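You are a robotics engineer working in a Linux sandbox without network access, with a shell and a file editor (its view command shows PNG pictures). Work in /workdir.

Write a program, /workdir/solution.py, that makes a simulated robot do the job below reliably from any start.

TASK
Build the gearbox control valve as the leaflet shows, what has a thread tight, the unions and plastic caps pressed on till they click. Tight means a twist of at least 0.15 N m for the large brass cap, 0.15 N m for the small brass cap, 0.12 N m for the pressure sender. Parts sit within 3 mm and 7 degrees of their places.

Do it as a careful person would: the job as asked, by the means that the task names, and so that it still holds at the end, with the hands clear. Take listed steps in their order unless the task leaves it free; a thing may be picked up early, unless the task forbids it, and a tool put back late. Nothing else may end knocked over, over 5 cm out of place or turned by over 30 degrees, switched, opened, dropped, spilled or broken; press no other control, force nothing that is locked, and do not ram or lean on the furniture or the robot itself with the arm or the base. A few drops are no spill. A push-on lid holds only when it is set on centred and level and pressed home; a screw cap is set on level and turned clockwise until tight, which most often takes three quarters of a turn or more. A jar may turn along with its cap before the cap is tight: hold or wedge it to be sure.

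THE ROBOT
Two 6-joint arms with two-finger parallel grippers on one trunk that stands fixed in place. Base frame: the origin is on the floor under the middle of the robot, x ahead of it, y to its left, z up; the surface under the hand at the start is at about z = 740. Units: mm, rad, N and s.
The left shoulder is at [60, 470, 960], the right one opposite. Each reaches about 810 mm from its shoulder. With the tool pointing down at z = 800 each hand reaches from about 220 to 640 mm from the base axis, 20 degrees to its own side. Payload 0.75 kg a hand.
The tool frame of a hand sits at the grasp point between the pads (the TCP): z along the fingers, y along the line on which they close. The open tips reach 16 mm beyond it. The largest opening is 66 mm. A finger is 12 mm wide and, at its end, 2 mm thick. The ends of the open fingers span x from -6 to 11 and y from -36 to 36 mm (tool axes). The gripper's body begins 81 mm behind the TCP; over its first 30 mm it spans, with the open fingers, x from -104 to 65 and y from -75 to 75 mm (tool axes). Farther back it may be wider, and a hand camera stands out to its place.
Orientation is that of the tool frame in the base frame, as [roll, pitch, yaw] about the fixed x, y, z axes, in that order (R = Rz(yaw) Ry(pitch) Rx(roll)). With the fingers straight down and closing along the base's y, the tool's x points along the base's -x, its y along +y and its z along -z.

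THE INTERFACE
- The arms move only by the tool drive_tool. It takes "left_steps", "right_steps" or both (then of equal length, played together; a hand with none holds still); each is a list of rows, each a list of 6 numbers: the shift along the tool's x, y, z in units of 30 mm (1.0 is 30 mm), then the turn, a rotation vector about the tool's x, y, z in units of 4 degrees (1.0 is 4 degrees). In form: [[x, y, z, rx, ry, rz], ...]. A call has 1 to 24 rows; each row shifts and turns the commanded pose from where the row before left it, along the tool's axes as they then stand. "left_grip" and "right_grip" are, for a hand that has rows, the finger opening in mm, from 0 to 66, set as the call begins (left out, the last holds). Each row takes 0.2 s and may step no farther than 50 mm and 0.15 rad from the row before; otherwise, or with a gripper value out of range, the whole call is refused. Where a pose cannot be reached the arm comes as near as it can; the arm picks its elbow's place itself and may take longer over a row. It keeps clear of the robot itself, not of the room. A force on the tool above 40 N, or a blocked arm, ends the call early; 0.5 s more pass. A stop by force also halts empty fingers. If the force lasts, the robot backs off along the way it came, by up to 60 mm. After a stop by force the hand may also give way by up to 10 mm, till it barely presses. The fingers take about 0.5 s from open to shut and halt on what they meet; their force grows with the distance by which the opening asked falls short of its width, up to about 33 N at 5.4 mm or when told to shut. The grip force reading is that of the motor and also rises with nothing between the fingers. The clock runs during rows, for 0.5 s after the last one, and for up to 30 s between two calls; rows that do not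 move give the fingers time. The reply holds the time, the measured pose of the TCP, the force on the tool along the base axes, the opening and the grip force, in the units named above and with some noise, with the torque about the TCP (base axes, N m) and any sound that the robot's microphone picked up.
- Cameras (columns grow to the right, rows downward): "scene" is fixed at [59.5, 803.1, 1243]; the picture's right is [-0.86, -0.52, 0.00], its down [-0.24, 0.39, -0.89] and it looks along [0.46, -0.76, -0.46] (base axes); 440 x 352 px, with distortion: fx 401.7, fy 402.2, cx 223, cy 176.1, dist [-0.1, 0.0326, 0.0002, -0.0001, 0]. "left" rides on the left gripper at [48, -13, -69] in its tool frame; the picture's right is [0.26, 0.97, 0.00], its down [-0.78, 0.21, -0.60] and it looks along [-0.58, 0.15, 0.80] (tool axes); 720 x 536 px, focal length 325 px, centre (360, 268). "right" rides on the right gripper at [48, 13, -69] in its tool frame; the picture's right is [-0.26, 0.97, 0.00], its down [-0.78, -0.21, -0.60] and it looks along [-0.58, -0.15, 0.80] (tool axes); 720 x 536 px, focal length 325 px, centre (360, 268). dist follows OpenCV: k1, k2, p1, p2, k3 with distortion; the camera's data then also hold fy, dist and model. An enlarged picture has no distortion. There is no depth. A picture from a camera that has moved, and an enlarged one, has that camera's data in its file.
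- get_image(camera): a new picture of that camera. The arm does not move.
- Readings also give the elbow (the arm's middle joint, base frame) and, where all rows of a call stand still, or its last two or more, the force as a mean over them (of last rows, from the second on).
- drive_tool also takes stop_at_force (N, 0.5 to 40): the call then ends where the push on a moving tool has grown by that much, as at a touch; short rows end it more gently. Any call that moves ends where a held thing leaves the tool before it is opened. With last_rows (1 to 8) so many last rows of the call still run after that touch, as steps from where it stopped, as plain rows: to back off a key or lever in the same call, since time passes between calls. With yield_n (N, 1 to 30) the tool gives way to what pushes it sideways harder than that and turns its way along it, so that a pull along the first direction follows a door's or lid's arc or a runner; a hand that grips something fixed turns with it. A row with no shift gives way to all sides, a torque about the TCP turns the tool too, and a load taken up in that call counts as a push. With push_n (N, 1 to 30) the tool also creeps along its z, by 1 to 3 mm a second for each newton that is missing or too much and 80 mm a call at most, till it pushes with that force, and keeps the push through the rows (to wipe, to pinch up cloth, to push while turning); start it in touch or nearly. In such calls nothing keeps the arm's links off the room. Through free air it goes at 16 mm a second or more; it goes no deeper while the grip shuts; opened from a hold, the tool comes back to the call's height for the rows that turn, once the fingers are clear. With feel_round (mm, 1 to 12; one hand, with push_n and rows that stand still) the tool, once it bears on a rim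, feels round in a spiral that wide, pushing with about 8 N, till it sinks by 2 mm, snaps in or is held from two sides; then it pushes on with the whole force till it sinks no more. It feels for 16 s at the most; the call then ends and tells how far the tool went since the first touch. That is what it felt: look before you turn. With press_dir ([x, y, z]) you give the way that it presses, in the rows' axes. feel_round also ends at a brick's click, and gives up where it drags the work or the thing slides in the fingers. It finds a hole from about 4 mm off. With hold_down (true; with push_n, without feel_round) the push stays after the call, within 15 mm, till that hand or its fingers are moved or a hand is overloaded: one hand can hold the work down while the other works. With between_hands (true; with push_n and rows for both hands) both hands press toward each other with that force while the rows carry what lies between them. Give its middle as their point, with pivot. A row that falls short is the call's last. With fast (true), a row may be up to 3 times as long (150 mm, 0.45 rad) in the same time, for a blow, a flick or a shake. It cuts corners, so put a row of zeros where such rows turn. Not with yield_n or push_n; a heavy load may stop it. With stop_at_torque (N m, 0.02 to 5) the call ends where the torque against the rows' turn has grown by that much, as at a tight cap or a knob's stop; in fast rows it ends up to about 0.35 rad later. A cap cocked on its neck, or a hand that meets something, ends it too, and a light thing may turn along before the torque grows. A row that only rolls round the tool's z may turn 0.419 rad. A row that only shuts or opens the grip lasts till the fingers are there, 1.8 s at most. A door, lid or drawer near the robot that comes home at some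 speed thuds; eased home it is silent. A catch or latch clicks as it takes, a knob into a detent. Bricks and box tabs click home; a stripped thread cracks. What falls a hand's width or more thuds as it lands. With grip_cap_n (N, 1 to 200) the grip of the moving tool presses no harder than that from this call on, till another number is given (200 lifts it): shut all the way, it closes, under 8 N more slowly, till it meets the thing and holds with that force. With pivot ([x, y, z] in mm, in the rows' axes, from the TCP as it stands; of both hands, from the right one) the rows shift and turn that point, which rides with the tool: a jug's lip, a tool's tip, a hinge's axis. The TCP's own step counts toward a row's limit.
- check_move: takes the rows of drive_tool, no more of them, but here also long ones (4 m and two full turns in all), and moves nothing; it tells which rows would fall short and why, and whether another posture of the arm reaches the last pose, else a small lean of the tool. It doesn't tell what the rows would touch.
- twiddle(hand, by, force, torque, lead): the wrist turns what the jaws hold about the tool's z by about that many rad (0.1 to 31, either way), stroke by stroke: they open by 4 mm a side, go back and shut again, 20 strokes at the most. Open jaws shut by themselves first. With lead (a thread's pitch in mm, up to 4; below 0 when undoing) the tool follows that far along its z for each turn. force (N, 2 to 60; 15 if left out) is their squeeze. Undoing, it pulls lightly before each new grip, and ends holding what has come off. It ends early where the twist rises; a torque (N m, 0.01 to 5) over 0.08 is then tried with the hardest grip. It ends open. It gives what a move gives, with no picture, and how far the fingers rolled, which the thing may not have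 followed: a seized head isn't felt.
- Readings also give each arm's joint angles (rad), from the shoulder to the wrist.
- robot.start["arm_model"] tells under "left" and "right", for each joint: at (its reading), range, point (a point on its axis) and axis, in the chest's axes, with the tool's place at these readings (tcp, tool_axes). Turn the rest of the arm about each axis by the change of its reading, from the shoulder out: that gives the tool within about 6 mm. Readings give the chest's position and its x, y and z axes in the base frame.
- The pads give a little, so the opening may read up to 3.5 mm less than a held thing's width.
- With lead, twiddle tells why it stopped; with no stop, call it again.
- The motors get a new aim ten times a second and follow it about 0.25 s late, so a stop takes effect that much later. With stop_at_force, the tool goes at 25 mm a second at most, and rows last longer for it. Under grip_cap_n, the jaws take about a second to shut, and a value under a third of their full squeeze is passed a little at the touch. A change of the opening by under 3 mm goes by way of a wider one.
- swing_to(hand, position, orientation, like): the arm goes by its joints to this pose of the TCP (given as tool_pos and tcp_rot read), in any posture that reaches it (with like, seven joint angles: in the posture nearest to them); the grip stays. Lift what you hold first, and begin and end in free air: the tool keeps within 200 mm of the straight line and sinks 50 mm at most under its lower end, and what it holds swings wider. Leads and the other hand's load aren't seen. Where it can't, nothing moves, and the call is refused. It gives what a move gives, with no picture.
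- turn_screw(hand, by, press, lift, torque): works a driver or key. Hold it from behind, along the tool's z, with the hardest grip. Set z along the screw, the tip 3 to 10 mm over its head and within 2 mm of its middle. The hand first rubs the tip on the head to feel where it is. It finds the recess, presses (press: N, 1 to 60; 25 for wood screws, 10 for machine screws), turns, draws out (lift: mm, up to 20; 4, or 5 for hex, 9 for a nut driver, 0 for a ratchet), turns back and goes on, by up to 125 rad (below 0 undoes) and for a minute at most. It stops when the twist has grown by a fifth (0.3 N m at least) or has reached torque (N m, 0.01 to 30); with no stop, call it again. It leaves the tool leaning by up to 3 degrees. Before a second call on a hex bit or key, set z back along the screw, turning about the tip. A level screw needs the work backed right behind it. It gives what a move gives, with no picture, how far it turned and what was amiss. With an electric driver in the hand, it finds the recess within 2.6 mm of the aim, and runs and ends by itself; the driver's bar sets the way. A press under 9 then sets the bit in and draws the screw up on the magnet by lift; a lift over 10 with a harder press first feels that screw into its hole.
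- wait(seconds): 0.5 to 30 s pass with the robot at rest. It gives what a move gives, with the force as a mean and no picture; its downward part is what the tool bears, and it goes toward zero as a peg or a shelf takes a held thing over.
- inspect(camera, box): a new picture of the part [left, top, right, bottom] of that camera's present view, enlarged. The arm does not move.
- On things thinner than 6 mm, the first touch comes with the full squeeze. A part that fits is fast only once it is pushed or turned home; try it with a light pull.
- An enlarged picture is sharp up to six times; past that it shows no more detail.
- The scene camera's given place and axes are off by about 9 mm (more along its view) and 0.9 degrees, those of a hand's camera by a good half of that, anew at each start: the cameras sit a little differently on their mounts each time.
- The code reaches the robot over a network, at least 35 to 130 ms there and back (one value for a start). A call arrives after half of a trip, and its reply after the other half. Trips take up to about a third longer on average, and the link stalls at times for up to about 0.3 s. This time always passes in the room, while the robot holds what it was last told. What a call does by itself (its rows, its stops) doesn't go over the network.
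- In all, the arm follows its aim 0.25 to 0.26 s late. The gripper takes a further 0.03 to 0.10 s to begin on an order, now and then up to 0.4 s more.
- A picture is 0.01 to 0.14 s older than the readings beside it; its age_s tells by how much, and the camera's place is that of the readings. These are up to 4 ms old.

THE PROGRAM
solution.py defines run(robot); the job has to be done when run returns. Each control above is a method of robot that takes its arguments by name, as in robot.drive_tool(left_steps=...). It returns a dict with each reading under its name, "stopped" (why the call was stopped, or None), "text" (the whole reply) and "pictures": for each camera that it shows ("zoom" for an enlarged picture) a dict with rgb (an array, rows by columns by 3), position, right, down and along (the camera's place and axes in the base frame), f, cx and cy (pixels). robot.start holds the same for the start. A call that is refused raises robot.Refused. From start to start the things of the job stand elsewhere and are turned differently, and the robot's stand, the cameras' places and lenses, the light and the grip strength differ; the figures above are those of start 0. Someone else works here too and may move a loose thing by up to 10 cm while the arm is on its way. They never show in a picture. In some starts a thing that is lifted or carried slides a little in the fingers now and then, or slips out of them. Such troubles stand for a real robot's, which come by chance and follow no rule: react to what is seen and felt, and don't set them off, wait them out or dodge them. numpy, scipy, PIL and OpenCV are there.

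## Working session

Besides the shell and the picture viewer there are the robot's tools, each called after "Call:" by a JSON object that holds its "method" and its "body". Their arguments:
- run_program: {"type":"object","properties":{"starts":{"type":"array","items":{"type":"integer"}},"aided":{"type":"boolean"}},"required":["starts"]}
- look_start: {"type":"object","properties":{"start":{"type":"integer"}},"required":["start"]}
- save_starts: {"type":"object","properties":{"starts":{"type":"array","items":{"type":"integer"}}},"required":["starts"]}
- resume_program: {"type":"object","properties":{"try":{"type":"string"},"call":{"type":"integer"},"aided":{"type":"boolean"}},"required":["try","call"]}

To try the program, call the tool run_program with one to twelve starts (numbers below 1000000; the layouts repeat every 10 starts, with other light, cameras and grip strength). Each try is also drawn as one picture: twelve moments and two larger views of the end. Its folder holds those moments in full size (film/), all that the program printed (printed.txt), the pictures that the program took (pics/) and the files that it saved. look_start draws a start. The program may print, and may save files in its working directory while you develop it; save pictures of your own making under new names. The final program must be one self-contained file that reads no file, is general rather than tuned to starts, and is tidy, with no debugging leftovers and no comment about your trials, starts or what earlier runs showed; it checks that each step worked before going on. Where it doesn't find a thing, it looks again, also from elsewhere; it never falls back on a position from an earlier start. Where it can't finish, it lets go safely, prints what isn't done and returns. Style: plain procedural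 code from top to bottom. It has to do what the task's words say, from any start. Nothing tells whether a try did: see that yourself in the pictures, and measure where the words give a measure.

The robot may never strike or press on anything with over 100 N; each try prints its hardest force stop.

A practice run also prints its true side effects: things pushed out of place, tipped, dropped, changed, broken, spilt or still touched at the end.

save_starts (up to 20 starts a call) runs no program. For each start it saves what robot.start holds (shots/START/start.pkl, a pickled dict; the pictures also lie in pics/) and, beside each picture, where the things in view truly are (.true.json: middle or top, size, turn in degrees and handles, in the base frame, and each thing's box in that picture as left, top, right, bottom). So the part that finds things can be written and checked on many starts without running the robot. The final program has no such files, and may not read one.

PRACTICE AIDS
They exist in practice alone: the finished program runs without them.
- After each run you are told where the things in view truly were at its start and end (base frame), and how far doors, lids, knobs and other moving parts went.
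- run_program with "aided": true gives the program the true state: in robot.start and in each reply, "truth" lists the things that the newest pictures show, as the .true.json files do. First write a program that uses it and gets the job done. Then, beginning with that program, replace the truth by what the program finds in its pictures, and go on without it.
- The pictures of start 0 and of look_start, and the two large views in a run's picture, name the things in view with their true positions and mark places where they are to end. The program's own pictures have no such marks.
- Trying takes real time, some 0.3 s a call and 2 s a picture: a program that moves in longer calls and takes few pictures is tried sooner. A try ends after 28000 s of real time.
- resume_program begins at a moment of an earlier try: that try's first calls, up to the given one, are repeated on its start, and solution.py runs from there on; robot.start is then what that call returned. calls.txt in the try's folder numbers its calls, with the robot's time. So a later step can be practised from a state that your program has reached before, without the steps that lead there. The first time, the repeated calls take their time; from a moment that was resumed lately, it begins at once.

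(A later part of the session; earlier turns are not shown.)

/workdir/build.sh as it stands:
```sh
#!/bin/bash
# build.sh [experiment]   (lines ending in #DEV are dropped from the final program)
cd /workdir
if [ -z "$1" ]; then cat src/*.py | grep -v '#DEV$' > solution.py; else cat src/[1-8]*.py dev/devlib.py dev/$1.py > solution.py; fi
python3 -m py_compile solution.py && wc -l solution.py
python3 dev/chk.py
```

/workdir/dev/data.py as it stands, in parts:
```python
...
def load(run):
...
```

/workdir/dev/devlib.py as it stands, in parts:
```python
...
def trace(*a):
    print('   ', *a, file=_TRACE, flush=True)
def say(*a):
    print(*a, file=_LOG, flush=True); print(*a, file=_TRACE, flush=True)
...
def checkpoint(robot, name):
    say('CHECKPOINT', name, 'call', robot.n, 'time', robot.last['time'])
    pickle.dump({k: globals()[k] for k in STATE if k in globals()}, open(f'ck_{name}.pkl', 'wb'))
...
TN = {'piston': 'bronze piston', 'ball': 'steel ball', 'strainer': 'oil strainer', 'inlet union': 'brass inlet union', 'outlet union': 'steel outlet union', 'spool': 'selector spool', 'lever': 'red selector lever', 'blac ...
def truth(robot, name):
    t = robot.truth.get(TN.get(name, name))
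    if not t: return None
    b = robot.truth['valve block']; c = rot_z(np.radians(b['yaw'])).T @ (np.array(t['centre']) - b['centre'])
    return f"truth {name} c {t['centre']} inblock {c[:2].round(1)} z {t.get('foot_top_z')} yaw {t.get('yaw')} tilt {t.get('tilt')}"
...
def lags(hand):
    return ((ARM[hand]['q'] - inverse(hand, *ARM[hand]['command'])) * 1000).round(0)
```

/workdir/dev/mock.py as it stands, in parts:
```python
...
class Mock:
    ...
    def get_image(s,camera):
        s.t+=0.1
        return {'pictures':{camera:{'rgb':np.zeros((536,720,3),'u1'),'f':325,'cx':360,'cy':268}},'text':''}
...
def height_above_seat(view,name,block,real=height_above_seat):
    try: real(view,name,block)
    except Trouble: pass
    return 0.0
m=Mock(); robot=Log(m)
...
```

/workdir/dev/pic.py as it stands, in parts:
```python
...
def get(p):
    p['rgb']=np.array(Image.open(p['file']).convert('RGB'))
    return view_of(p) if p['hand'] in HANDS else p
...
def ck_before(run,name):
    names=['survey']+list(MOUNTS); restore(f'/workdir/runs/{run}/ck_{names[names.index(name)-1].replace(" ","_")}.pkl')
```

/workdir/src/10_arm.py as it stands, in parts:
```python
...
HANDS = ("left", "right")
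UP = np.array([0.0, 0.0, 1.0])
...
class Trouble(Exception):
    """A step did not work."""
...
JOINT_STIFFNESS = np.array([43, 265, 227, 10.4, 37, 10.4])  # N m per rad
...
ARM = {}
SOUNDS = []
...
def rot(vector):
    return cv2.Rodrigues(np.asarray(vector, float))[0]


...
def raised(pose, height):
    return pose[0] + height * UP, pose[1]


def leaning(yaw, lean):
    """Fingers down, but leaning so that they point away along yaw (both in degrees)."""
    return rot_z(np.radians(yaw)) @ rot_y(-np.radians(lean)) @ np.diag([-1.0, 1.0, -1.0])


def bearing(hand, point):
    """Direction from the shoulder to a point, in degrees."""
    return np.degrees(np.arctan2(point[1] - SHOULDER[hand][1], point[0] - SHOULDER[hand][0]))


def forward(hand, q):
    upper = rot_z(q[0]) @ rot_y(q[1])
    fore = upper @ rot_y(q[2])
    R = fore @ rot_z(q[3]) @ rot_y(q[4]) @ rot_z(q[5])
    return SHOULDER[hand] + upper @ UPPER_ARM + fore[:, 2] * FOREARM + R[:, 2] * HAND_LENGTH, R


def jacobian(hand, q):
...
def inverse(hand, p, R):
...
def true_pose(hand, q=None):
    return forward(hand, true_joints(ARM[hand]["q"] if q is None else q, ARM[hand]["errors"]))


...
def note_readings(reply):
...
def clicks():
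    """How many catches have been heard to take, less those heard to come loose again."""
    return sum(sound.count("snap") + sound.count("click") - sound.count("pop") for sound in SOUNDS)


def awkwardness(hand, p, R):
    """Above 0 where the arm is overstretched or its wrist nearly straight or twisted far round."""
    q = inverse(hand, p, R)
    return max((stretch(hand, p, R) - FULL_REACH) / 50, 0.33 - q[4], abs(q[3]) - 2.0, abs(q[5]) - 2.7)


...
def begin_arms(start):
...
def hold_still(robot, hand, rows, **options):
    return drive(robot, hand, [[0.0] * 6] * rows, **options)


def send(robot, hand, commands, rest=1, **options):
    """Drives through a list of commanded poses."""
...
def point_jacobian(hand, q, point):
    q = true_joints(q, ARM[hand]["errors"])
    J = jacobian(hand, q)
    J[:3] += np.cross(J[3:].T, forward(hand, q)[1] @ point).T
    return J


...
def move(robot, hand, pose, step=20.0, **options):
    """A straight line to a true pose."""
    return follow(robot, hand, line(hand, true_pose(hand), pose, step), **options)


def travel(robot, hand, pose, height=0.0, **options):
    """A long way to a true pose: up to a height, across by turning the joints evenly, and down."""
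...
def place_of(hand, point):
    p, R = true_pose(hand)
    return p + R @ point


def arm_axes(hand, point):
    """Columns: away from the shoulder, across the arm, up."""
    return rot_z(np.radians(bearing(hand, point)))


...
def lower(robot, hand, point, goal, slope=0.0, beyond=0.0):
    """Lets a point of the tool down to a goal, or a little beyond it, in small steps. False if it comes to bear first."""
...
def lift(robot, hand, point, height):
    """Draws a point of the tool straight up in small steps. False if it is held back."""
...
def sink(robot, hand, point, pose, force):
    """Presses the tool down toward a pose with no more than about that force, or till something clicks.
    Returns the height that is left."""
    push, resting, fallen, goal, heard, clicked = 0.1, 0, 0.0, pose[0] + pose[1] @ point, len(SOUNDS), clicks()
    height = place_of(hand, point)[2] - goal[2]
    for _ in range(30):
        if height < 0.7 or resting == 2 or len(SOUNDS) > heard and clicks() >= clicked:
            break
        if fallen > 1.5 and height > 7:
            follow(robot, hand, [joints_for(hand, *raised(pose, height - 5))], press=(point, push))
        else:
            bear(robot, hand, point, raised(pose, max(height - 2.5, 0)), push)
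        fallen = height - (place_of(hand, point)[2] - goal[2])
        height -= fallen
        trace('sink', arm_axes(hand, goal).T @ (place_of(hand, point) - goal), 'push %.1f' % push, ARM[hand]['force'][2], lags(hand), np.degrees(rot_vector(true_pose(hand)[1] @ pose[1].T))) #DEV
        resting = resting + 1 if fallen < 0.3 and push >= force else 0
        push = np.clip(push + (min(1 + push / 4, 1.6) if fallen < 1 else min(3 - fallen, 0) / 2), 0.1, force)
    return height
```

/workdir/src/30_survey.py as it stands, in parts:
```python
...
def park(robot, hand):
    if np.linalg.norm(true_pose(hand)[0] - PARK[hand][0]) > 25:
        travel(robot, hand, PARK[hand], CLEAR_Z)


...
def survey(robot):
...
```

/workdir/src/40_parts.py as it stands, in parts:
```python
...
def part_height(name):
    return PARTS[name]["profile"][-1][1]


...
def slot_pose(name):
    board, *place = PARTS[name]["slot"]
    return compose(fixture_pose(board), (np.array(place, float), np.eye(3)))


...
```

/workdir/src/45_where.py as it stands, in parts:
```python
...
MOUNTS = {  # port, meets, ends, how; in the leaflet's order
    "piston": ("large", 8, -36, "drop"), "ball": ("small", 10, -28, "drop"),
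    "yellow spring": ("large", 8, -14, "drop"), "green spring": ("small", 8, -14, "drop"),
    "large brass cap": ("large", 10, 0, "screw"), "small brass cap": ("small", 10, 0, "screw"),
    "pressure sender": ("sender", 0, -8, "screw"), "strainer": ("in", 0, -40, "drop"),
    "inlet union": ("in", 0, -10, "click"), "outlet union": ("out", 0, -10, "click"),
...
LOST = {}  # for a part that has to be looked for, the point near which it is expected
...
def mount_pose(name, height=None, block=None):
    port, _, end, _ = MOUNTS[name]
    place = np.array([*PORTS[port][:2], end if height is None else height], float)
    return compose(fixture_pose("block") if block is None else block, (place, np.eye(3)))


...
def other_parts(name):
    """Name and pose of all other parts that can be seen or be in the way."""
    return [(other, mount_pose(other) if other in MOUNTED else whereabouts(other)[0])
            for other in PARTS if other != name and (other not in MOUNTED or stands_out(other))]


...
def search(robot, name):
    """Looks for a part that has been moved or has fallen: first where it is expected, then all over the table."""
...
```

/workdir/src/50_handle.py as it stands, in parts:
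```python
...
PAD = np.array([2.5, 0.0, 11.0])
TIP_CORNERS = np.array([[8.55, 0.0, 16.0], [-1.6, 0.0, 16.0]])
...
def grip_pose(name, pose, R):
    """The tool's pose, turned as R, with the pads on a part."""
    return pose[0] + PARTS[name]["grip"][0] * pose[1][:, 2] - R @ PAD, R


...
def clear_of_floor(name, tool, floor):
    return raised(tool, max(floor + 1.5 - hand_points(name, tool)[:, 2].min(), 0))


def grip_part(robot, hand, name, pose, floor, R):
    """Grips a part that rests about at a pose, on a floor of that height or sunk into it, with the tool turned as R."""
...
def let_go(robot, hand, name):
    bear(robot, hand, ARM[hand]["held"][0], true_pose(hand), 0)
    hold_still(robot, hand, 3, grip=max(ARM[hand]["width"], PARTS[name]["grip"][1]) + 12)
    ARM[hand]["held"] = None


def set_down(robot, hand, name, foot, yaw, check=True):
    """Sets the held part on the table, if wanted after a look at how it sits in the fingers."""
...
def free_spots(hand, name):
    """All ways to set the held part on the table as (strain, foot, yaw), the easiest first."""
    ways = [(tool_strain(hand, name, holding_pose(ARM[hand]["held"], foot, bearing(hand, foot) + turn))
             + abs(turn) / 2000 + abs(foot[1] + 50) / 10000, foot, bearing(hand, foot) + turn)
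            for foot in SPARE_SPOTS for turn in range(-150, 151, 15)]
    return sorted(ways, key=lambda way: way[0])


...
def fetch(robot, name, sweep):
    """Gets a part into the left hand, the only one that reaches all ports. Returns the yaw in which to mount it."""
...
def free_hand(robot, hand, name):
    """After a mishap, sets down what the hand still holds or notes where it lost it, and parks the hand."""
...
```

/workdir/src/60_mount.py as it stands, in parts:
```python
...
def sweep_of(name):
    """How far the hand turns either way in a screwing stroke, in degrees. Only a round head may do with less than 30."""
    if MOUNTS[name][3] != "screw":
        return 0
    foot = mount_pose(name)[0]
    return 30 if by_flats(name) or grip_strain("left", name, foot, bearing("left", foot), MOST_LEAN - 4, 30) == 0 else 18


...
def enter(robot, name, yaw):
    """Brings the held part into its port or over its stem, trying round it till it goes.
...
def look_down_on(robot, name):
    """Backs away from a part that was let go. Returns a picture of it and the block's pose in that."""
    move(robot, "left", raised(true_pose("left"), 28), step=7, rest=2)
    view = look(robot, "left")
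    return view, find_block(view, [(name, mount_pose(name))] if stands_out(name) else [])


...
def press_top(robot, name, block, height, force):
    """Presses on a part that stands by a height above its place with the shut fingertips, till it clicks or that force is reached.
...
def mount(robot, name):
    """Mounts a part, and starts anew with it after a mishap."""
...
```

```bash
cd /workdir/dev; cat > an23.py <<'EOF'
from pic import *
def torques(r,q):
    J=jacobian('left',q); w=np.r_[np.array(r['left_wrist_force'])/1000,r['left_wrist_torque']]
    return J.T@w
run,a,b=sys.argv[1],int(sys.argv[2]),int(sys.argv[3])
L=pickle.load(open(f'/workdir/runs/{run}/log.pkl','rb')); ck_before(run,'blue dust cap')
for k in range(a,b):
    r=L[k][2]
    if 'left_tool_pos' not in r: continue
    note_readings(r); q=ARM['left']['q']; t=torques(r,q); cmd=r['_arm']['left']['command']
    print(k,str(r.get('heard','')).ljust(9),'F',r['left_wrist_force'],'T',r['left_wrist_torque'],'tau/K',(t/JOINT_STIFFNESS*1000).round(0),'lag',((q-inverse('left',*cmd))*1000).round(0),'q',(q*1000).round(0))
EOF
python3 an23.py 023_start30 853 866 | cut -c1-200;  python3 an23.py 023_start37 1007 1018 | cut -c1-200; python3 an23.py 023_start38 936 948 | cut -c1-200
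```

```text
853           F [-8.0, 8.5, -0.1] T [-0.14, -0.07, -0.02] tau/K [ 4.  4. 13.  6. 59.  2.] lag [  1. -13.   7.   2.   2.  -3.] q [-774.  762. 1058.  -33. 1211.  -26.]
854           F [0.0, -0.3, 2.9] T [0.12, 0.13, 0.01] tau/K [-3. -6. -3. -6.  2. -2.] lag [ -4. -16.   6.   2.  -9.  -1.] q [-774.  769. 1078.  -33. 1175.  -25.]
855           F [1.1, -1.7, 2.9] T [0.06, 0.12, 0.03] tau/K [ -5.  -6.  -6. -14.  -9.  -4.] lag [-3. -9. -2.  1. -3.  0.] q [-773.  772. 1080.  -33. 1168.  -23.]
856           F [-0.1, -0.5, 2.2] T [0.05, 0.13, 0.0] tau/K [ -6.  -4.  -3. -14.   1.  -1.] lag [-2. -5. -5.  1. -2.  0.] q [-773.  778. 1080.  -33. 1164.  -23.]
857           F [-0.7, -1.1, 2.5] T [0.09, 0.09, 0.0] tau/K [-17.  -5.  -3. -24.   1.  -0.] lag [-2. -4. -8.  1.  1.  0.] q [-772.  781. 1081.  -33. 1161.  -23.]
858           F [1.7, -1.8, 2.7] T [0.14, 0.12, 0.0] tau/K [ -1.  -6.  -6.  -2. -10.  -0.] lag [ -2.  -3. -10.   1.  -1.   0.] q [-773.  785. 1082.  -33. 1155.  -23.]
859           F [-6.5, 5.7, 2.7] T [0.01, 0.03, 0.04] tau/K [ -6.  -2.   7. -10.  45.  -4.] lag [-0. -6.  0.  2. -1.  0.] q [-772.  790. 1082.  -33. 1154.  -23.]
860           F [-10.2, 9.8, 6.1] T [-0.01, -0.03, 0.01] tau/K [-3. -7.  9. -2. 71. -1.] lag [ -0. -11.  -1.   2.   3.   0.] q [-772.  795. 1073.  -33. 1154.  -23.]
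861           F [-7.9, 7.5, 7.0] T [0.0, -0.08, -0.02] tau/K [ -4. -10.   4.   1.  53.   3.] lag [ -0. -10.  -7.   2.   0.   0.] q [-772.  798. 1068.  -33. 1161.  -23.]
862           F [-7.7, 7.7, 7.9] T [0.0, -0.09, -0.02] tau/K [ -0. -12.   3.   6.  52.   3.] lag [  0. -10. -14.   2.   8.   0.] q [-772.  803. 1058.  -33. 1174.  -23.]
863 snap      F [-7.3, 8.2, 8.4] T [0.0, -0.07, 0.01] tau/K [  9. -13.   2.  15.  53.  -0.] lag [  0. -15.  -9.   2.  -1.   0.] q [-772.  807. 1054.  -34. 1178.  -23.]
864           F [-1.9, 1.8, -3.1] T [-0.13, -0.15, 0.01] tau/K [-1.  7.  7.  2. 10. -0.] lag [ 1. 40. -3. -1.  3.  0.] q [-771.  806. 1051.  -35. 1184.  -23.]
865           F [-0.1, 0.0, -2.6] T [-0.12, -0.11, 0.05] tau/K [ 0.  5.  3. -2. -3. -4.] lag [ 1. 43. -1. -2.  1.  1.] q [-771.  806. 1047.  -35. 1192.  -23.]
1007           F [1.9, -1.8, 2.0] T [0.16, 0.16, -0.01] tau/K [  1.  -5.  -5.   4. -11.   1.] lag [ 3. -1. -7. -3.  2.  5.] q [-815.  918.  908.   56.  851.   -5.]
1008           F [2.0, -0.9, 1.8] T [0.09, 0.14, 0.04] tau/K [ 13.  -5.  -5.   9. -10.  -4.] lag [  4.  -1. -11.  -2.   3.   3.] q [-815.  919.  909.   58.  846.   -7.]
1009           F [1.9, -1.0, 1.7] T [0.16, 0.19, -0.01] tau/K [10. -4. -4.  9. -7.  1.] lag [ 4.  0. -9. -2.  2.  5.] q [-815.  919.  916.   58.  841.   -7.]
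1010           F [-5.0, 5.9, 3.2] T [-0.05, -0.1, 0.0] tau/K [ 8. -5.  3. 10. 27.  1.] lag [-0. -8. -1.  2. -4. -7.] q [-815.  920.  915.   56.  841.   -9.]
1011           F [-6.9, 8.2, 3.9] T [-0.15, -0.16, -0.03] tau/K [11. -6.  5. 12. 36.  2.] lag [-0. -9. -6.  2. -3. -7.] q [-814.  922.  911.   56.  846.   -9.]
1012           F [-3.9, 4.5, 5.9] T [-0.19, -0.08, 0.04] tau/K [  6. -13.  -4.  -1.   9.  -7.] lag [  0. -12.  -8.   2.  -6.  -7.] q [-814.  924.  907.   56.  850.   -9.]
1013           F [-5.3, 5.3, 6.9] T [-0.16, -0.2, 0.0] tau/K [ -2. -15.  -4.   4.  13.   0.] lag [  0. -19.  -7.   2.  -9.  -5.] q [-814.  923.  906.   56.  855.   -7.]
1014           F [-3.8, 4.4, 8.2] T [-0.22, -0.2, 0.02] tau/K [  6. -19.  -8.   8.   1.  -3.] lag [  1. -20. -17.   1.  -5.  -3.] q [-814.  926.  899.   55.  864.   -5.]
1015 snap, pop F [-4.3, 3.9, 9.4] T [-0.28, -0.17, 0.02] tau/K [ -5. -22. -11.  -7.  -2.  -6.] lag [  1. -22. -21.   2.  -6.  -3.] q [-813.  932.  890.   56.  874.   -5.]
1016           F [-1.3, 1.1, -3.1] T [-0.12, -0.1, 0.0] tau/K [-3.  8.  6. -7. 11. -1.] lag [ -0.  43. -10.  -0.  10.  -0.] q [-813.  932.  880.   56.  888.   -5.]
1017           F [-0.1, 1.3, -2.8] T [-0.13, -0.16, -0.01] tau/K [12.  7.  5. 13.  6.  1.] lag [ -0.  47. -12.   0.  12.  -1.] q [-813.  932.  872.   55.  900.   -5.]
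936           F [0.3, -1.0, 2.5] T [0.11, 0.1, 0.01] tau/K [-8. -6. -4. -3. -6.  1.] lag [ -1.  -4. -15.   0.   6.  -0.] q [-753.  927.  861.   91.  925.  -17.]
937           F [1.1, -2.0, 1.8] T [0.09, 0.08, 0.02] tau/K [-11.  -5.  -5.  -7. -12.  -0.] lag [ -1.  -4. -18.  -0.   8.   1.] q [-753.  929.  862.   91.  921.  -17.]
938           F [2.4, -3.0, 3.0] T [0.07, 0.15, -0.01] tau/K [-10.  -8.  -8.  -8. -21.  -0.] lag [ -1.  -6. -13.  -1.   5.   2.] q [-753.  929.  871.   91.  913.  -17.]
939           F [-7.2, 7.2, 1.9] T [0.01, 0.0, 0.01] tau/K [ 9. -0.  8.  5. 46. -1.] lag [ 1. -7. -2. -3.  0. -1.] q [-752.  931.  869.   87.  913.  -17.]
940           F [-5.3, 4.6, 2.2] T [-0.15, -0.04, 0.02] tau/K [ -1.  -3.   3. -11.  26.  -6.] lag [  1. -11.  -2.  -1.  -3.  -1.] q [-752.  931.  869.   89.  913.  -17.]
941           F [-8.3, 9.4, 3.6] T [-0.14, -0.1, 0.02] tau/K [23. -4.  7. 15. 49. -4.] lag [  1. -14.  -5.  -1.  -2.  -1.] q [-752.  932.  868.   89.  916.  -17.]
942           F [0.5, 0.7, 5.7] T [0.07, 0.13, 0.01] tau/K [ 13. -13.  -9.  17.  -8.  -1.] lag [  1. -19.  -7.  -1.  -8.  -1.] q [-752.  932.  867.   89.  915.  -17.]
943           F [-7.9, 8.1, 7.0] T [-0.11, -0.16, 0.04] tau/K [ 12. -13.   0.  15.  35.  -4.] lag [  1. -21. -11.  -3.  -7.  -1.] q [-752.  933.  866.   87.  920.  -17.]
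944           F [-2.7, 2.3, 8.4] T [-0.08, 0.04, -0.02] tau/K [ -2. -19. -10.   0.  -2.  -2.] lag [  1. -27. -12.   1. -10.   0.] q [-752.  934.  865.   91.  921.  -16.]
945 snap, pop F [-6.2, 5.9, 10.7] T [-0.2, -0.05, 0.01] tau/K [  4. -23.  -9.   2.  14.  -6.] lag [  1. -27. -23.  -1.  -3.  -0.] q [-752.  938.  856.   89.  932.  -16.]
946           F [-1.6, 1.3, -3.5] T [-0.06, -0.13, 0.01] tau/K [-1.  9.  7. -3. 14. -0.] lag [ 1. 43. -3. -5.  2.  2.] q [-750.  938.  853.   83.  937.  -14.]
947           F [1.8, -2.2, -3.4] T [-0.06, -0.07, 0.01] tau/K [-6.  7.  2. -9. -9. -1.] lag [ 1. 42. -0. -5.  0.  1.] q [-750.  934.  850.   83.  946.  -14.]
```

```bash
cd /workdir; cat dev/mock.py | head -80; sed -n 1,12p dev/e13.py; python3 - <<'EOF'
import pickle,glob,re
for r in sorted(glob.glob('/workdir/runs/023_*')):
    L=pickle.load(open(r+'/log.pkl','rb'))
    T={t['name']:t for t in L[0][2]['truth']}
    print(r[-2:],T['valve block']['centre'],T['valve block']['yaw'], re.search(r'CHECKPOINT survey.*',open(r+'/dev.txt').read()).group(0), re.findall(r'END.*\] ([\d.]+ cpu.*)',open(r+'/dev.txt').read()))
print(T.keys())
EOF
```

```text
# smoke test: kinematic mock robot, vision replaced by expectations.  usage: mock.py <run with ck_survey> 
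import sys,os,glob,pickle,random,inspect; sys.path.insert(0,'/workdir/dev')
import numpy as np
os.makedirs('/tmp/mock',exist_ok=True); os.chdir('/tmp/mock')
exec(''.join(open(f).read() for f in sorted(glob.glob('/workdir/src/[1-8]*.py')))+open('/workdir/dev/devlib.py').read())
run_='/workdir/runs/'+sys.argv[1]
L=pickle.load(open(run_+'/log.pkl','rb')); restore(run_+'/ck_survey.pkl')
class Mock:
    class Refused(Exception): pass
    def __init__(s):
        s.cmd={h:ARM[h]['command'] for h in HANDS}; s.w={h:66. for h in HANDS}; s.t=0; s.part='piston'; s.start=L[0][2]; s.nrows=0
    def reply(s,heard=None):
        r={'time':round(s.t,1),'stopped':None,'text':'','pictures':{},'heard':heard}
        for h in HANDS:
            qc=inverse(h,*s.cmd[h]); q=qc+joint_lag(qc,ARM[h]['heading']); p,R=forward(h,q)
            q7=np.insert(q*JOINT_SIGN[h],2,0)
            r.update({h+'_joint angles':q7.round(3),h+'_tool_pos':p,h+'_tcp_rot':Rotation.from_matrix(R).as_euler('xyz'),h+'_width':max(s.w[h],PARTS[s.part]['grip'][1]-1.5),h+'_wrist_force':[0,0,0],h+'_wrist_torque':[0,0,0.05+0.4*(random.random()<0.3)*(inspect.stack(0)[3].function=='follow' or 1)*(sum(f.function in ('shut_and_turn',) for f in inspect.stack(0))==0)],h+'_grasp_force':0})
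        return r
    def drive_tool(s,**k):
        for h in HANDS:
            rows=k.get(h+'_steps')
            if rows is None: continue
            assert 1<=len(rows)<=24
            p,R=s.cmd[h]
            for row in rows:
                assert np.linalg.norm(row[:3])*30<=50 and np.radians(np.linalg.norm(row[3:])*4)<=0.15,row
                p=p+R@np.array(row[:3])*30; R=R@rot(np.radians(np.array(row[3:])*4))
            s.cmd[h]=p,R; s.t+=0.2*len(rows)+0.55; s.w[h]=k.get(h+'_grip',s.w[h])
        fs=[f.function for f in inspect.stack(0)]
        return s.reply('snap' if 'press_top' in fs and 'sink' in fs and random.random()<0.3 else None)
    def get_image(s,camera):
        s.t+=0.1
        return {'pictures':{camera:{'rgb':np.zeros((536,720,3),'u1'),'f':325,'cx':360,'cy':268}},'text':''}
def fit_edges(shots,pose,doubt,reaches,expected=None):
    for view,camera,model in shots: model(relative(pose,camera)[0])
    return (expected or pose),0.9,100,np.eye(6)
def thread_takes(robot,name,real=thread_takes): real(robot,name); return True
def height_above_seat(view,name,block,real=height_above_seat):
    try: real(view,name,block)
    except Trouble: pass
    return 0.0
m=Mock(); robot=Log(m)
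if __name__=='__main__':
    for name in MOUNTS:
        m.part=name; say('==',name)
        try: mount(robot,name)
        except Trouble as e: print(name,'TROUBLE',e)
        print(name,round(m.t),robot.n,end='; ')
import traceback
def main(robot):
    begin_arms(robot.start); survey(robot); checkpoint(robot, 'survey')
    for name in MOUNTS:
        robot.part = name
        for attempt in range(2):
            say('==', name, robot.n, robot.last['time'], 'cpu', round(_time.process_time()), 'wall', round(_time.time() - T0))
            try:
                mount(robot, name); break
            except Trouble as e:
                robot.get_image(camera='scene'); look(robot, 'left'); look(robot, 'right')
                say('TROUBLE', e, truth(robot, name), [ARM[h]['width'] for h in HANDS])
30 [495.0, 119.0, 774.0] -105.0 CHECKPOINT survey call 46 time 116.2 ['1616.5 cpu 180 wall 2657']
31 [528.0, 122.0, 774.0] -117.0 CHECKPOINT survey call 46 time 114.9 ['1817.6 cpu 220 wall 2978']
32 [520.0, 111.0, 774.0] -125.0 CHECKPOINT survey call 46 time 123.5 ['1547.7 cpu 161 wall 2484']
33 [490.0, 103.0, 774.0] -81.0 CHECKPOINT survey call 46 time 112.1 ['841.8 cpu 1269 wall 2329']
34 [565.0, 104.0, 774.0] -94.0 CHECKPOINT survey call 46 time 113.1 ['1623.1 cpu 102 wall 2655']
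35 [499.0, 114.0, 774.0] -80.0 CHECKPOINT survey call 46 time 113.5 ['2409.3 cpu 1560 wall 4924']
36 [548.0, 110.0, 774.0] -66.0 CHECKPOINT survey call 46 time 108.8 ['1519.0 cpu 95 wall 2554']
37 [546.0, 48.0, 774.0] -98.0 CHECKPOINT survey call 46 time 120.9 ['3889.3 cpu 441 wall 6827']
38 [582.0, 89.0, 774.0] -101.0 CHECKPOINT survey call 46 time 112.5 ['3958.4 cpu 417 wall 7016']
39 [568.0, 114.0, 774.0] -80.0 CHECKPOINT survey call 46 time 115.1 ['1686.2 cpu 112 wall 2782']
dict_keys(['valve block', 'selector spool', 'red selector lever', 'bronze piston', 'steel ball', 'yellow spring', 'green spring', 'oil strainer', 'large brass cap', 'small brass cap', 'pressure sender', 'brass inlet union', 'steel outlet union', 'yellow dust cap', 'blue dust cap', 'black lever cap'])
```

```bash
cd /workdir; python3 - <<'EOF'
f='src/10_arm.py'; s=open(f).read()
s+='''

def yielding(hand, point, direction):
    """How far each joint's command has to lead for every newton that a point of the tool pushes along a direction."""
    return direction @ point_jacobian(hand, ARM[hand]["q"], point)[:3] / 1000 / JOINT_STIFFNESS


def push(robot, hand, point, direction, forces, done):
    """Pushes with a point of the tool along a direction, with one force after another till done() is true, and eases off again."""
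    relaxed, lead = ARM[hand]["command"], yielding(hand, point, direction)
    start = place_of(hand, point) #DEV
    for force in forces:
        reply = send(robot, hand, [forward(hand, inverse(hand, *relaxed) + force * lead)], rest=0)
        trace('push', round(force, 1), arm_axes(hand, start).T @ (place_of(hand, point) - start), ARM[hand]['force'][2], lags(hand)) #DEV
        if done() or reply["stopped"]:
            break
    send(robot, hand, [relaxed])
    return force #DEV
'''
s=s.replace('''    push, resting, fallen, goal, heard, clicked = 0.1,''','''    load, resting, fallen, goal, heard, clicked = 0.1,''').replace("press=(point, push))","press=(point, load))").replace("max(height - 2.5, 0)), push)","max(height - 2.5, 0)), load)").replace("'push %.1f' % push","'push %.1f' % load").replace("and push >= force","and load >= force").replace("push = np.clip(push + (min(1 + push / 4, 1.6)","load = np.clip(load + (min(1 + load / 4, 1.6)")
open(f,'w').write(s)
EOF
cat > dev/e15.py <<'EOF'
import random
def layout(robot):
    c = robot.truth['valve block']['centre'][:2]
    return int(np.argmin([np.hypot(c[0] - x, c[1] - y) for x, y in ((495,119),(528,122),(520,111),(490,103),(565,104),(499,114),(548,110),(546,48),(582,89),(568,114))]))
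def zs(robot, union, cap):
    u, c = robot.truth[TN[union]], robot.truth[cap]
    return u['centre'][2], c['foot_top_z'][0], u['tilt'], c['tilt']
TIP = TIP_CORNERS[0] - [1, 0, 0]
def ramp_press(robot, name, block, height, wanted, extra, step, most=14):
    top = mount_pose(name, MOUNTS[name][2] + part_height(name) + height, block)[0]
    slant = arm_axes('left', top) @ [0.5, 0, 1]
    lean = next((l for l in range(8, 50, 2) if awkwardness('left', top + 16 * slant - leaning(bearing('left', top), l) @ TIP, leaning(bearing('left', top), l)) <= 0), 50) + extra
    R = leaning(bearing('left', top), lean)
    move(robot, 'left', (top + 22 * slant - R @ TIP, R), step=9, grip=0)
    move(robot, 'left', (top + 12 * slant - R @ TIP, R), step=4)
    lower(robot, 'left', TIP, top, 0.5, beyond=-3.5)
    at = arm_axes('left', top).T @ (place_of('left', TIP) - top)
    heard = len(SOUNDS)
    f = push(robot, 'left', TIP, -UP, np.arange(1, most + 2.1, step), lambda: clicks() >= wanted or 'pop' in ''.join(SOUNDS[heard:]))
    lift(robot, 'left', TIP, 4)
    return f'lean {lean} at {at} force {f}'
def regrip(robot, name, block, R):
    pose = mount_pose(name, block=block)
    grip_part(robot, 'left', name, pose, max(pose[0][2], block[0][2]), R)
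    LOST.pop(name, None)
def collar(robot, union, block, R):
    centre = mount_pose(union, 0, block)[0]
    yaw = bearing('left', centre)
    grips = [clear_of_floor(union, (centre - R @ PAD, R), centre[2] + 1.5) for lean in range(8, 47, 2) for R in [leaning(yaw, lean)]]
    grip = min(grips, key=lambda tool: max(awkwardness("left", *tool) - 0.1, 0))
    travel(robot, "left", raised(grip, 40), grip=32)
    move(robot, "left", raised(grip, 9), step=6)
    lower(robot, "left", PAD, grip[0] + grip[1] @ PAD, beyond=-0.8)
    hold_still(robot, 'left', 4, grip=0)
    say('    collar width', ARM['left']['width'])
def release(robot, name):
    ARM['left']['held'] = PAD, np.eye(3); let_go(robot, 'left', name)
    move(robot, "left", raised(true_pose("left"), 15), step=7)
    return look_down_on(robot, name)
def press_tests(robot, union, cap, limit):
    robot.part = union; mount(robot, union); robot.part = cap
    mouth, yaw = enter(robot, cap, fetch(robot, cap, 0)); let_go(robot, 'left', cap); R = true_pose('left')[1]
    k = random.randrange(12); j = random.randrange(12)
    view, block = look_down_on(robot, cap)
    while robot.last['time'] < limit:
        k += 1; heard = len(SOUNDS); before = zs(robot, union, cap)
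        height = min(height_above_seat(view, cap, block), 3)
        v = k % 4
        if v == 0:
            press_top(robot, cap, block, height, 14); info = ''
            if clicks() < 2 and SOUNDS[heard:] == ['snap']: press_top(robot, cap, block, 1.0, 14)
        else: info = ramp_press(robot, cap, block, height, 2, *[(0, 1.0), (10, 1.0), (0, 3.5)][v - 1])
        move(robot, 'left', grip_pose(cap, mount_pose(cap, 40, block), R), grip=36)
        say('RESULT press V%d' % v, before, info, SOUNDS[heard:], '->', zs(robot, union, cap), clicks())
        heard = len(SOUNDS); popped = lambda: len(SOUNDS) > heard
        across = arm_axes('left', mouth)[:, 1] * random.choice([-1, 1]); j += 1
        if clicks() == 2: how = ['across', 'collar up', 'up', 'across', 'out', 'collar up'][j % 6]
        elif zs(robot, union, cap)[0] > 802: how = ['across', 'collar down', 'out'][j % 3]
        else: how = None
        f = None
        if how and how.startswith('collar'):
            collar(robot, union, block, R); f = push(robot, 'left', PAD, UP if 'up' in how else -UP, np.arange(1, 22 if 'up' in how else 12), popped)
        elif how:
            regrip(robot, cap, block, R)
            if not popped(): f = push(robot, 'left', PAD, {'across': across, 'up': UP, 'out': -arm_axes('left', mouth)[:, 0]}[how], np.arange(0.7, 22 if how == 'up' else 9, 1 if how == 'up' else 0.7), popped)
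        if how: view, block = release(robot, cap)
        else: view, block = look_down_on(robot, cap)
        say('RESULT reset', how, f, SOUNDS[heard:], '->', zs(robot, union, cap), clicks())
_take = take
DROP = []
def take(robot, hand, name, pose, floor, R):
    _take(robot, hand, name, pose, floor, R)
    if DROP:
        DROP.clear(); p, R = true_pose(hand)
        goal = (np.array([330, -70, 0]) if hand == 'right' else mount_pose(name)[0]) - p; goal[2] = 0
        up = random.uniform(20, 130); side = max(up - 80, 0) * random.uniform(0.3, 1.6) * goal / np.linalg.norm(goal)
        move(robot, hand, (p + up * UP + side, R)); 
        move(robot, hand, (p + (up + 5) * UP + side + 15 * goal / np.linalg.norm(goal), R @ rot([0.1, 0.1, 0])), grip=ARM[hand]['width'] + 5)
        hold_still(robot, hand, 3, grip=0); robot.get_image(camera='scene')
        say('RESULT dropped', name, round(up), truth(robot, name))
        raise Trouble('dropped')
def drop_tests(robot, names, limit):
    for name in names:
        if robot.last['time'] > limit: break
        robot.part = name; DROP.append(1); t0 = robot.last['time']
        say('==', name, robot.n, robot.last['time'], 'cpu', round(_time.process_time()), 'wall', round(_time.time() - T0))
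        for attempt in range(5):
            try:
                fetch(robot, name, sweep_of(name))
                strain, foot, yaw = min(free_spots('left', name), key=lambda s: s[0] + 5 * any(np.linalg.norm(o[1][0][:2] - s[1][:2]) < 40 for o in other_parts(name)))
                source = slot_pose(name)
                set_down(robot, 'left', name, foot, yaw); park(robot, 'left'); robot.get_image(camera='scene')
                say('RESULT recovered', name, 'attempts', attempt, 'time', round(robot.last['time'] - t0), truth(robot, name))
                break
            except Trouble as trouble:
                say('TROUBLE', trouble, truth(robot, name), [ARM[h]['width'] for h in HANDS])
                for hand in HANDS: free_hand(robot, hand, name)
                if robot.last['time'] > limit + 200: break
        else: say('RESULT lost', name)
        checkpoint(robot, name.replace(' ', '_'))
def main(robot):
    random.seed(int(robot.start['left_tool_pos'][0] * 100 + robot.start['right_wrist_force'][0] * 1000))
    begin_arms(robot.start); survey(robot); checkpoint(robot, 'survey'); n = layout(robot); say('layout', n)
    if n in (7, 8): press_tests(robot, 'outlet union', 'blue dust cap', 1250)
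    elif n == 9: press_tests(robot, 'inlet union', 'yellow dust cap', 1250)
    else:
        drop_tests(robot, {0: ['piston', 'large brass cap', 'yellow dust cap', 'lever', 'green spring', 'outlet union'],
                           1: ['ball', 'small brass cap', 'inlet union', 'spool', 'black cap', 'yellow spring'],
                           2: ['yellow spring', 'pressure sender', 'outlet union', 'strainer', 'blue dust cap', 'lever'],
                           3: ['lever', 'blue dust cap', 'spool', 'large brass cap', 'ball', 'strainer'],
                           4: ['green spring', 'black cap', 'inlet union', 'small brass cap', 'piston', 'pressure sender'],
                           5: ['strainer', 'spool', 'pressure sender', 'yellow dust cap', 'ball', 'large brass cap'],
                           6: ['black cap', 'outlet union', 'piston', 'lever', 'green spring', 'inlet union']}[n], 950)
    for hand in HANDS:
        hold_still(robot, hand, 3, grip=ARM[hand]["width"] + 12); park(robot, hand)
    say('END', clicks(), robot.last['time'], 'cpu', round(_time.process_time()), 'wall', round(_time.time() - T0))
T0 = _time.time()
EOF
./build.sh e15; cd dev; cat > /tmp/mk.py <<'EOF'
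import sys; sys.argv=['x','022_start27']
src=open('/workdir/dev/mock.py').read().replace("if __name__=='__main__':","if 0:")
exec(src)
exec(open('/workdir/dev/e15.py').read())
def fit_fixture(*a): return None
def likely_poses(*a): return []
for name in ['outlet union']: m.part=name
def zs(*a): return (random.choice([802,803]),804,0,0)
def click_home(*a): pass
def holds(*a,**k): return True
press_tests(robot,'outlet union','blue dust cap',500)
drop_tests(robot,['piston','large brass cap'],2000)
EOF
time python3 /tmp/mk.py 2>&1 | tail; grep -E "RESULT|TROUBLE" /tmp/mock/dev.txt | cut -c1-150 | head -30
```

```text
1938 solution.py
RESULT press V1 (802, 804, 0, 0) lean 28 at [1.66 0.08 3.61] force 16.0 [] -> (803, 804, 0, 0) 0
RESULT reset across 8.399999999999999 [] -> (803, 804, 0, 0) 0
RESULT press V2 (803, 804, 0, 0) lean 38 at [1.55 0.09 3.47] force 16.0 [] -> (802, 804, 0, 0) 0
RESULT reset None None [] -> (802, 804, 0, 0) 0
RESULT press V3 (803, 804, 0, 0) lean 28 at [1.66 0.07 3.62] force 15.0 [] -> (803, 804, 0, 0) 0
RESULT reset out 8.399999999999999 [] -> (803, 804, 0, 0) 0
RESULT press V0 (803, 804, 0, 0)  ['snap', 'snap'] -> (802, 804, 0, 0) 2
RESULT reset across 8.399999999999999 [] -> (803, 804, 0, 0) 2
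RESULT press V1 (802, 804, 0, 0) lean 28 at [1.66 0.07 3.62] force 1.0 [] -> (803, 804, 0, 0) 2
RESULT reset collar up 21 [] -> (802, 804, 0, 0) 2
RESULT press V2 (802, 804, 0, 0) lean 38 at [1.6  0.1  3.45] force 1.0 [] -> (803, 804, 0, 0) 2
RESULT reset up 21.7 [] -> (803, 804, 0, 0) 2
RESULT press V3 (803, 804, 0, 0) lean 28 at [1.66 0.08 3.62] force 1.0 [] -> (802, 804, 0, 0) 2
RESULT reset across 8.399999999999999 [] -> (803, 804, 0, 0) 2
RESULT press V0 (803, 804, 0, 0)  ['snap'] -> (802, 804, 0, 0) 3
RESULT reset collar down 11 [] -> (803, 804, 0, 0) 3
RESULT press V1 (803, 804, 0, 0) lean 28 at [1.58 0.08 3.53] force 1.0 [] -> (802, 804, 0, 0) 3
RESULT reset out 8.399999999999999 [] -> (803, 804, 0, 0) 3
RESULT press V2 (803, 804, 0, 0) lean 38 at [1.59 0.1  3.44] force 1.0 [] -> (802, 804, 0, 0) 3
RESULT reset None None [] -> (802, 804, 0, 0) 3
RESULT press V3 (803, 804, 0, 0) lean 28 at [1.68 0.08 3.62] force 1.0 [] -> (803, 804, 0, 0) 3
RESULT reset None None [] -> (803, 804, 0, 0) 3
RESULT press V0 (803, 804, 0, 0)  ['snap'] -> (802, 804, 0, 0) 4
RESULT reset None None [] -> (803, 804, 0, 0) 4
RESULT press V1 (803, 804, 0, 0) lean 28 at [1.66 0.07 3.61] force 1.0 [] -> (803, 804, 0, 0) 4
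RESULT reset None None [] -> (803, 804, 0, 0) 4
RESULT dropped piston 100 truth piston c [632.0, 254.0, 769.0] inblock [-217.    56.4] z [758.0, 780.0] yaw -84.0 tilt 0
TROUBLE dropped truth piston c [632.0, 254.0, 769.0] inblock [-217.    56.4] z [758.0, 780.0] yaw -84.0 tilt 0 [8.5, 30.0]
TROUBLE the piston is not found truth piston c [632.0, 254.0, 769.0] inblock [-217.    56.4] z [758.0, 780.0] yaw -84.0 tilt 0 [66.0, 66.0]
TROUBLE the piston is not found truth piston c [632.0, 254.0, 769.0] inblock [-217.    56.4] z [758.0, 780.0] yaw -84.0 tilt 0 [66.0, 66.0]
real	1m11.689s
user	1m13.281s
sys	0m1.994s
```

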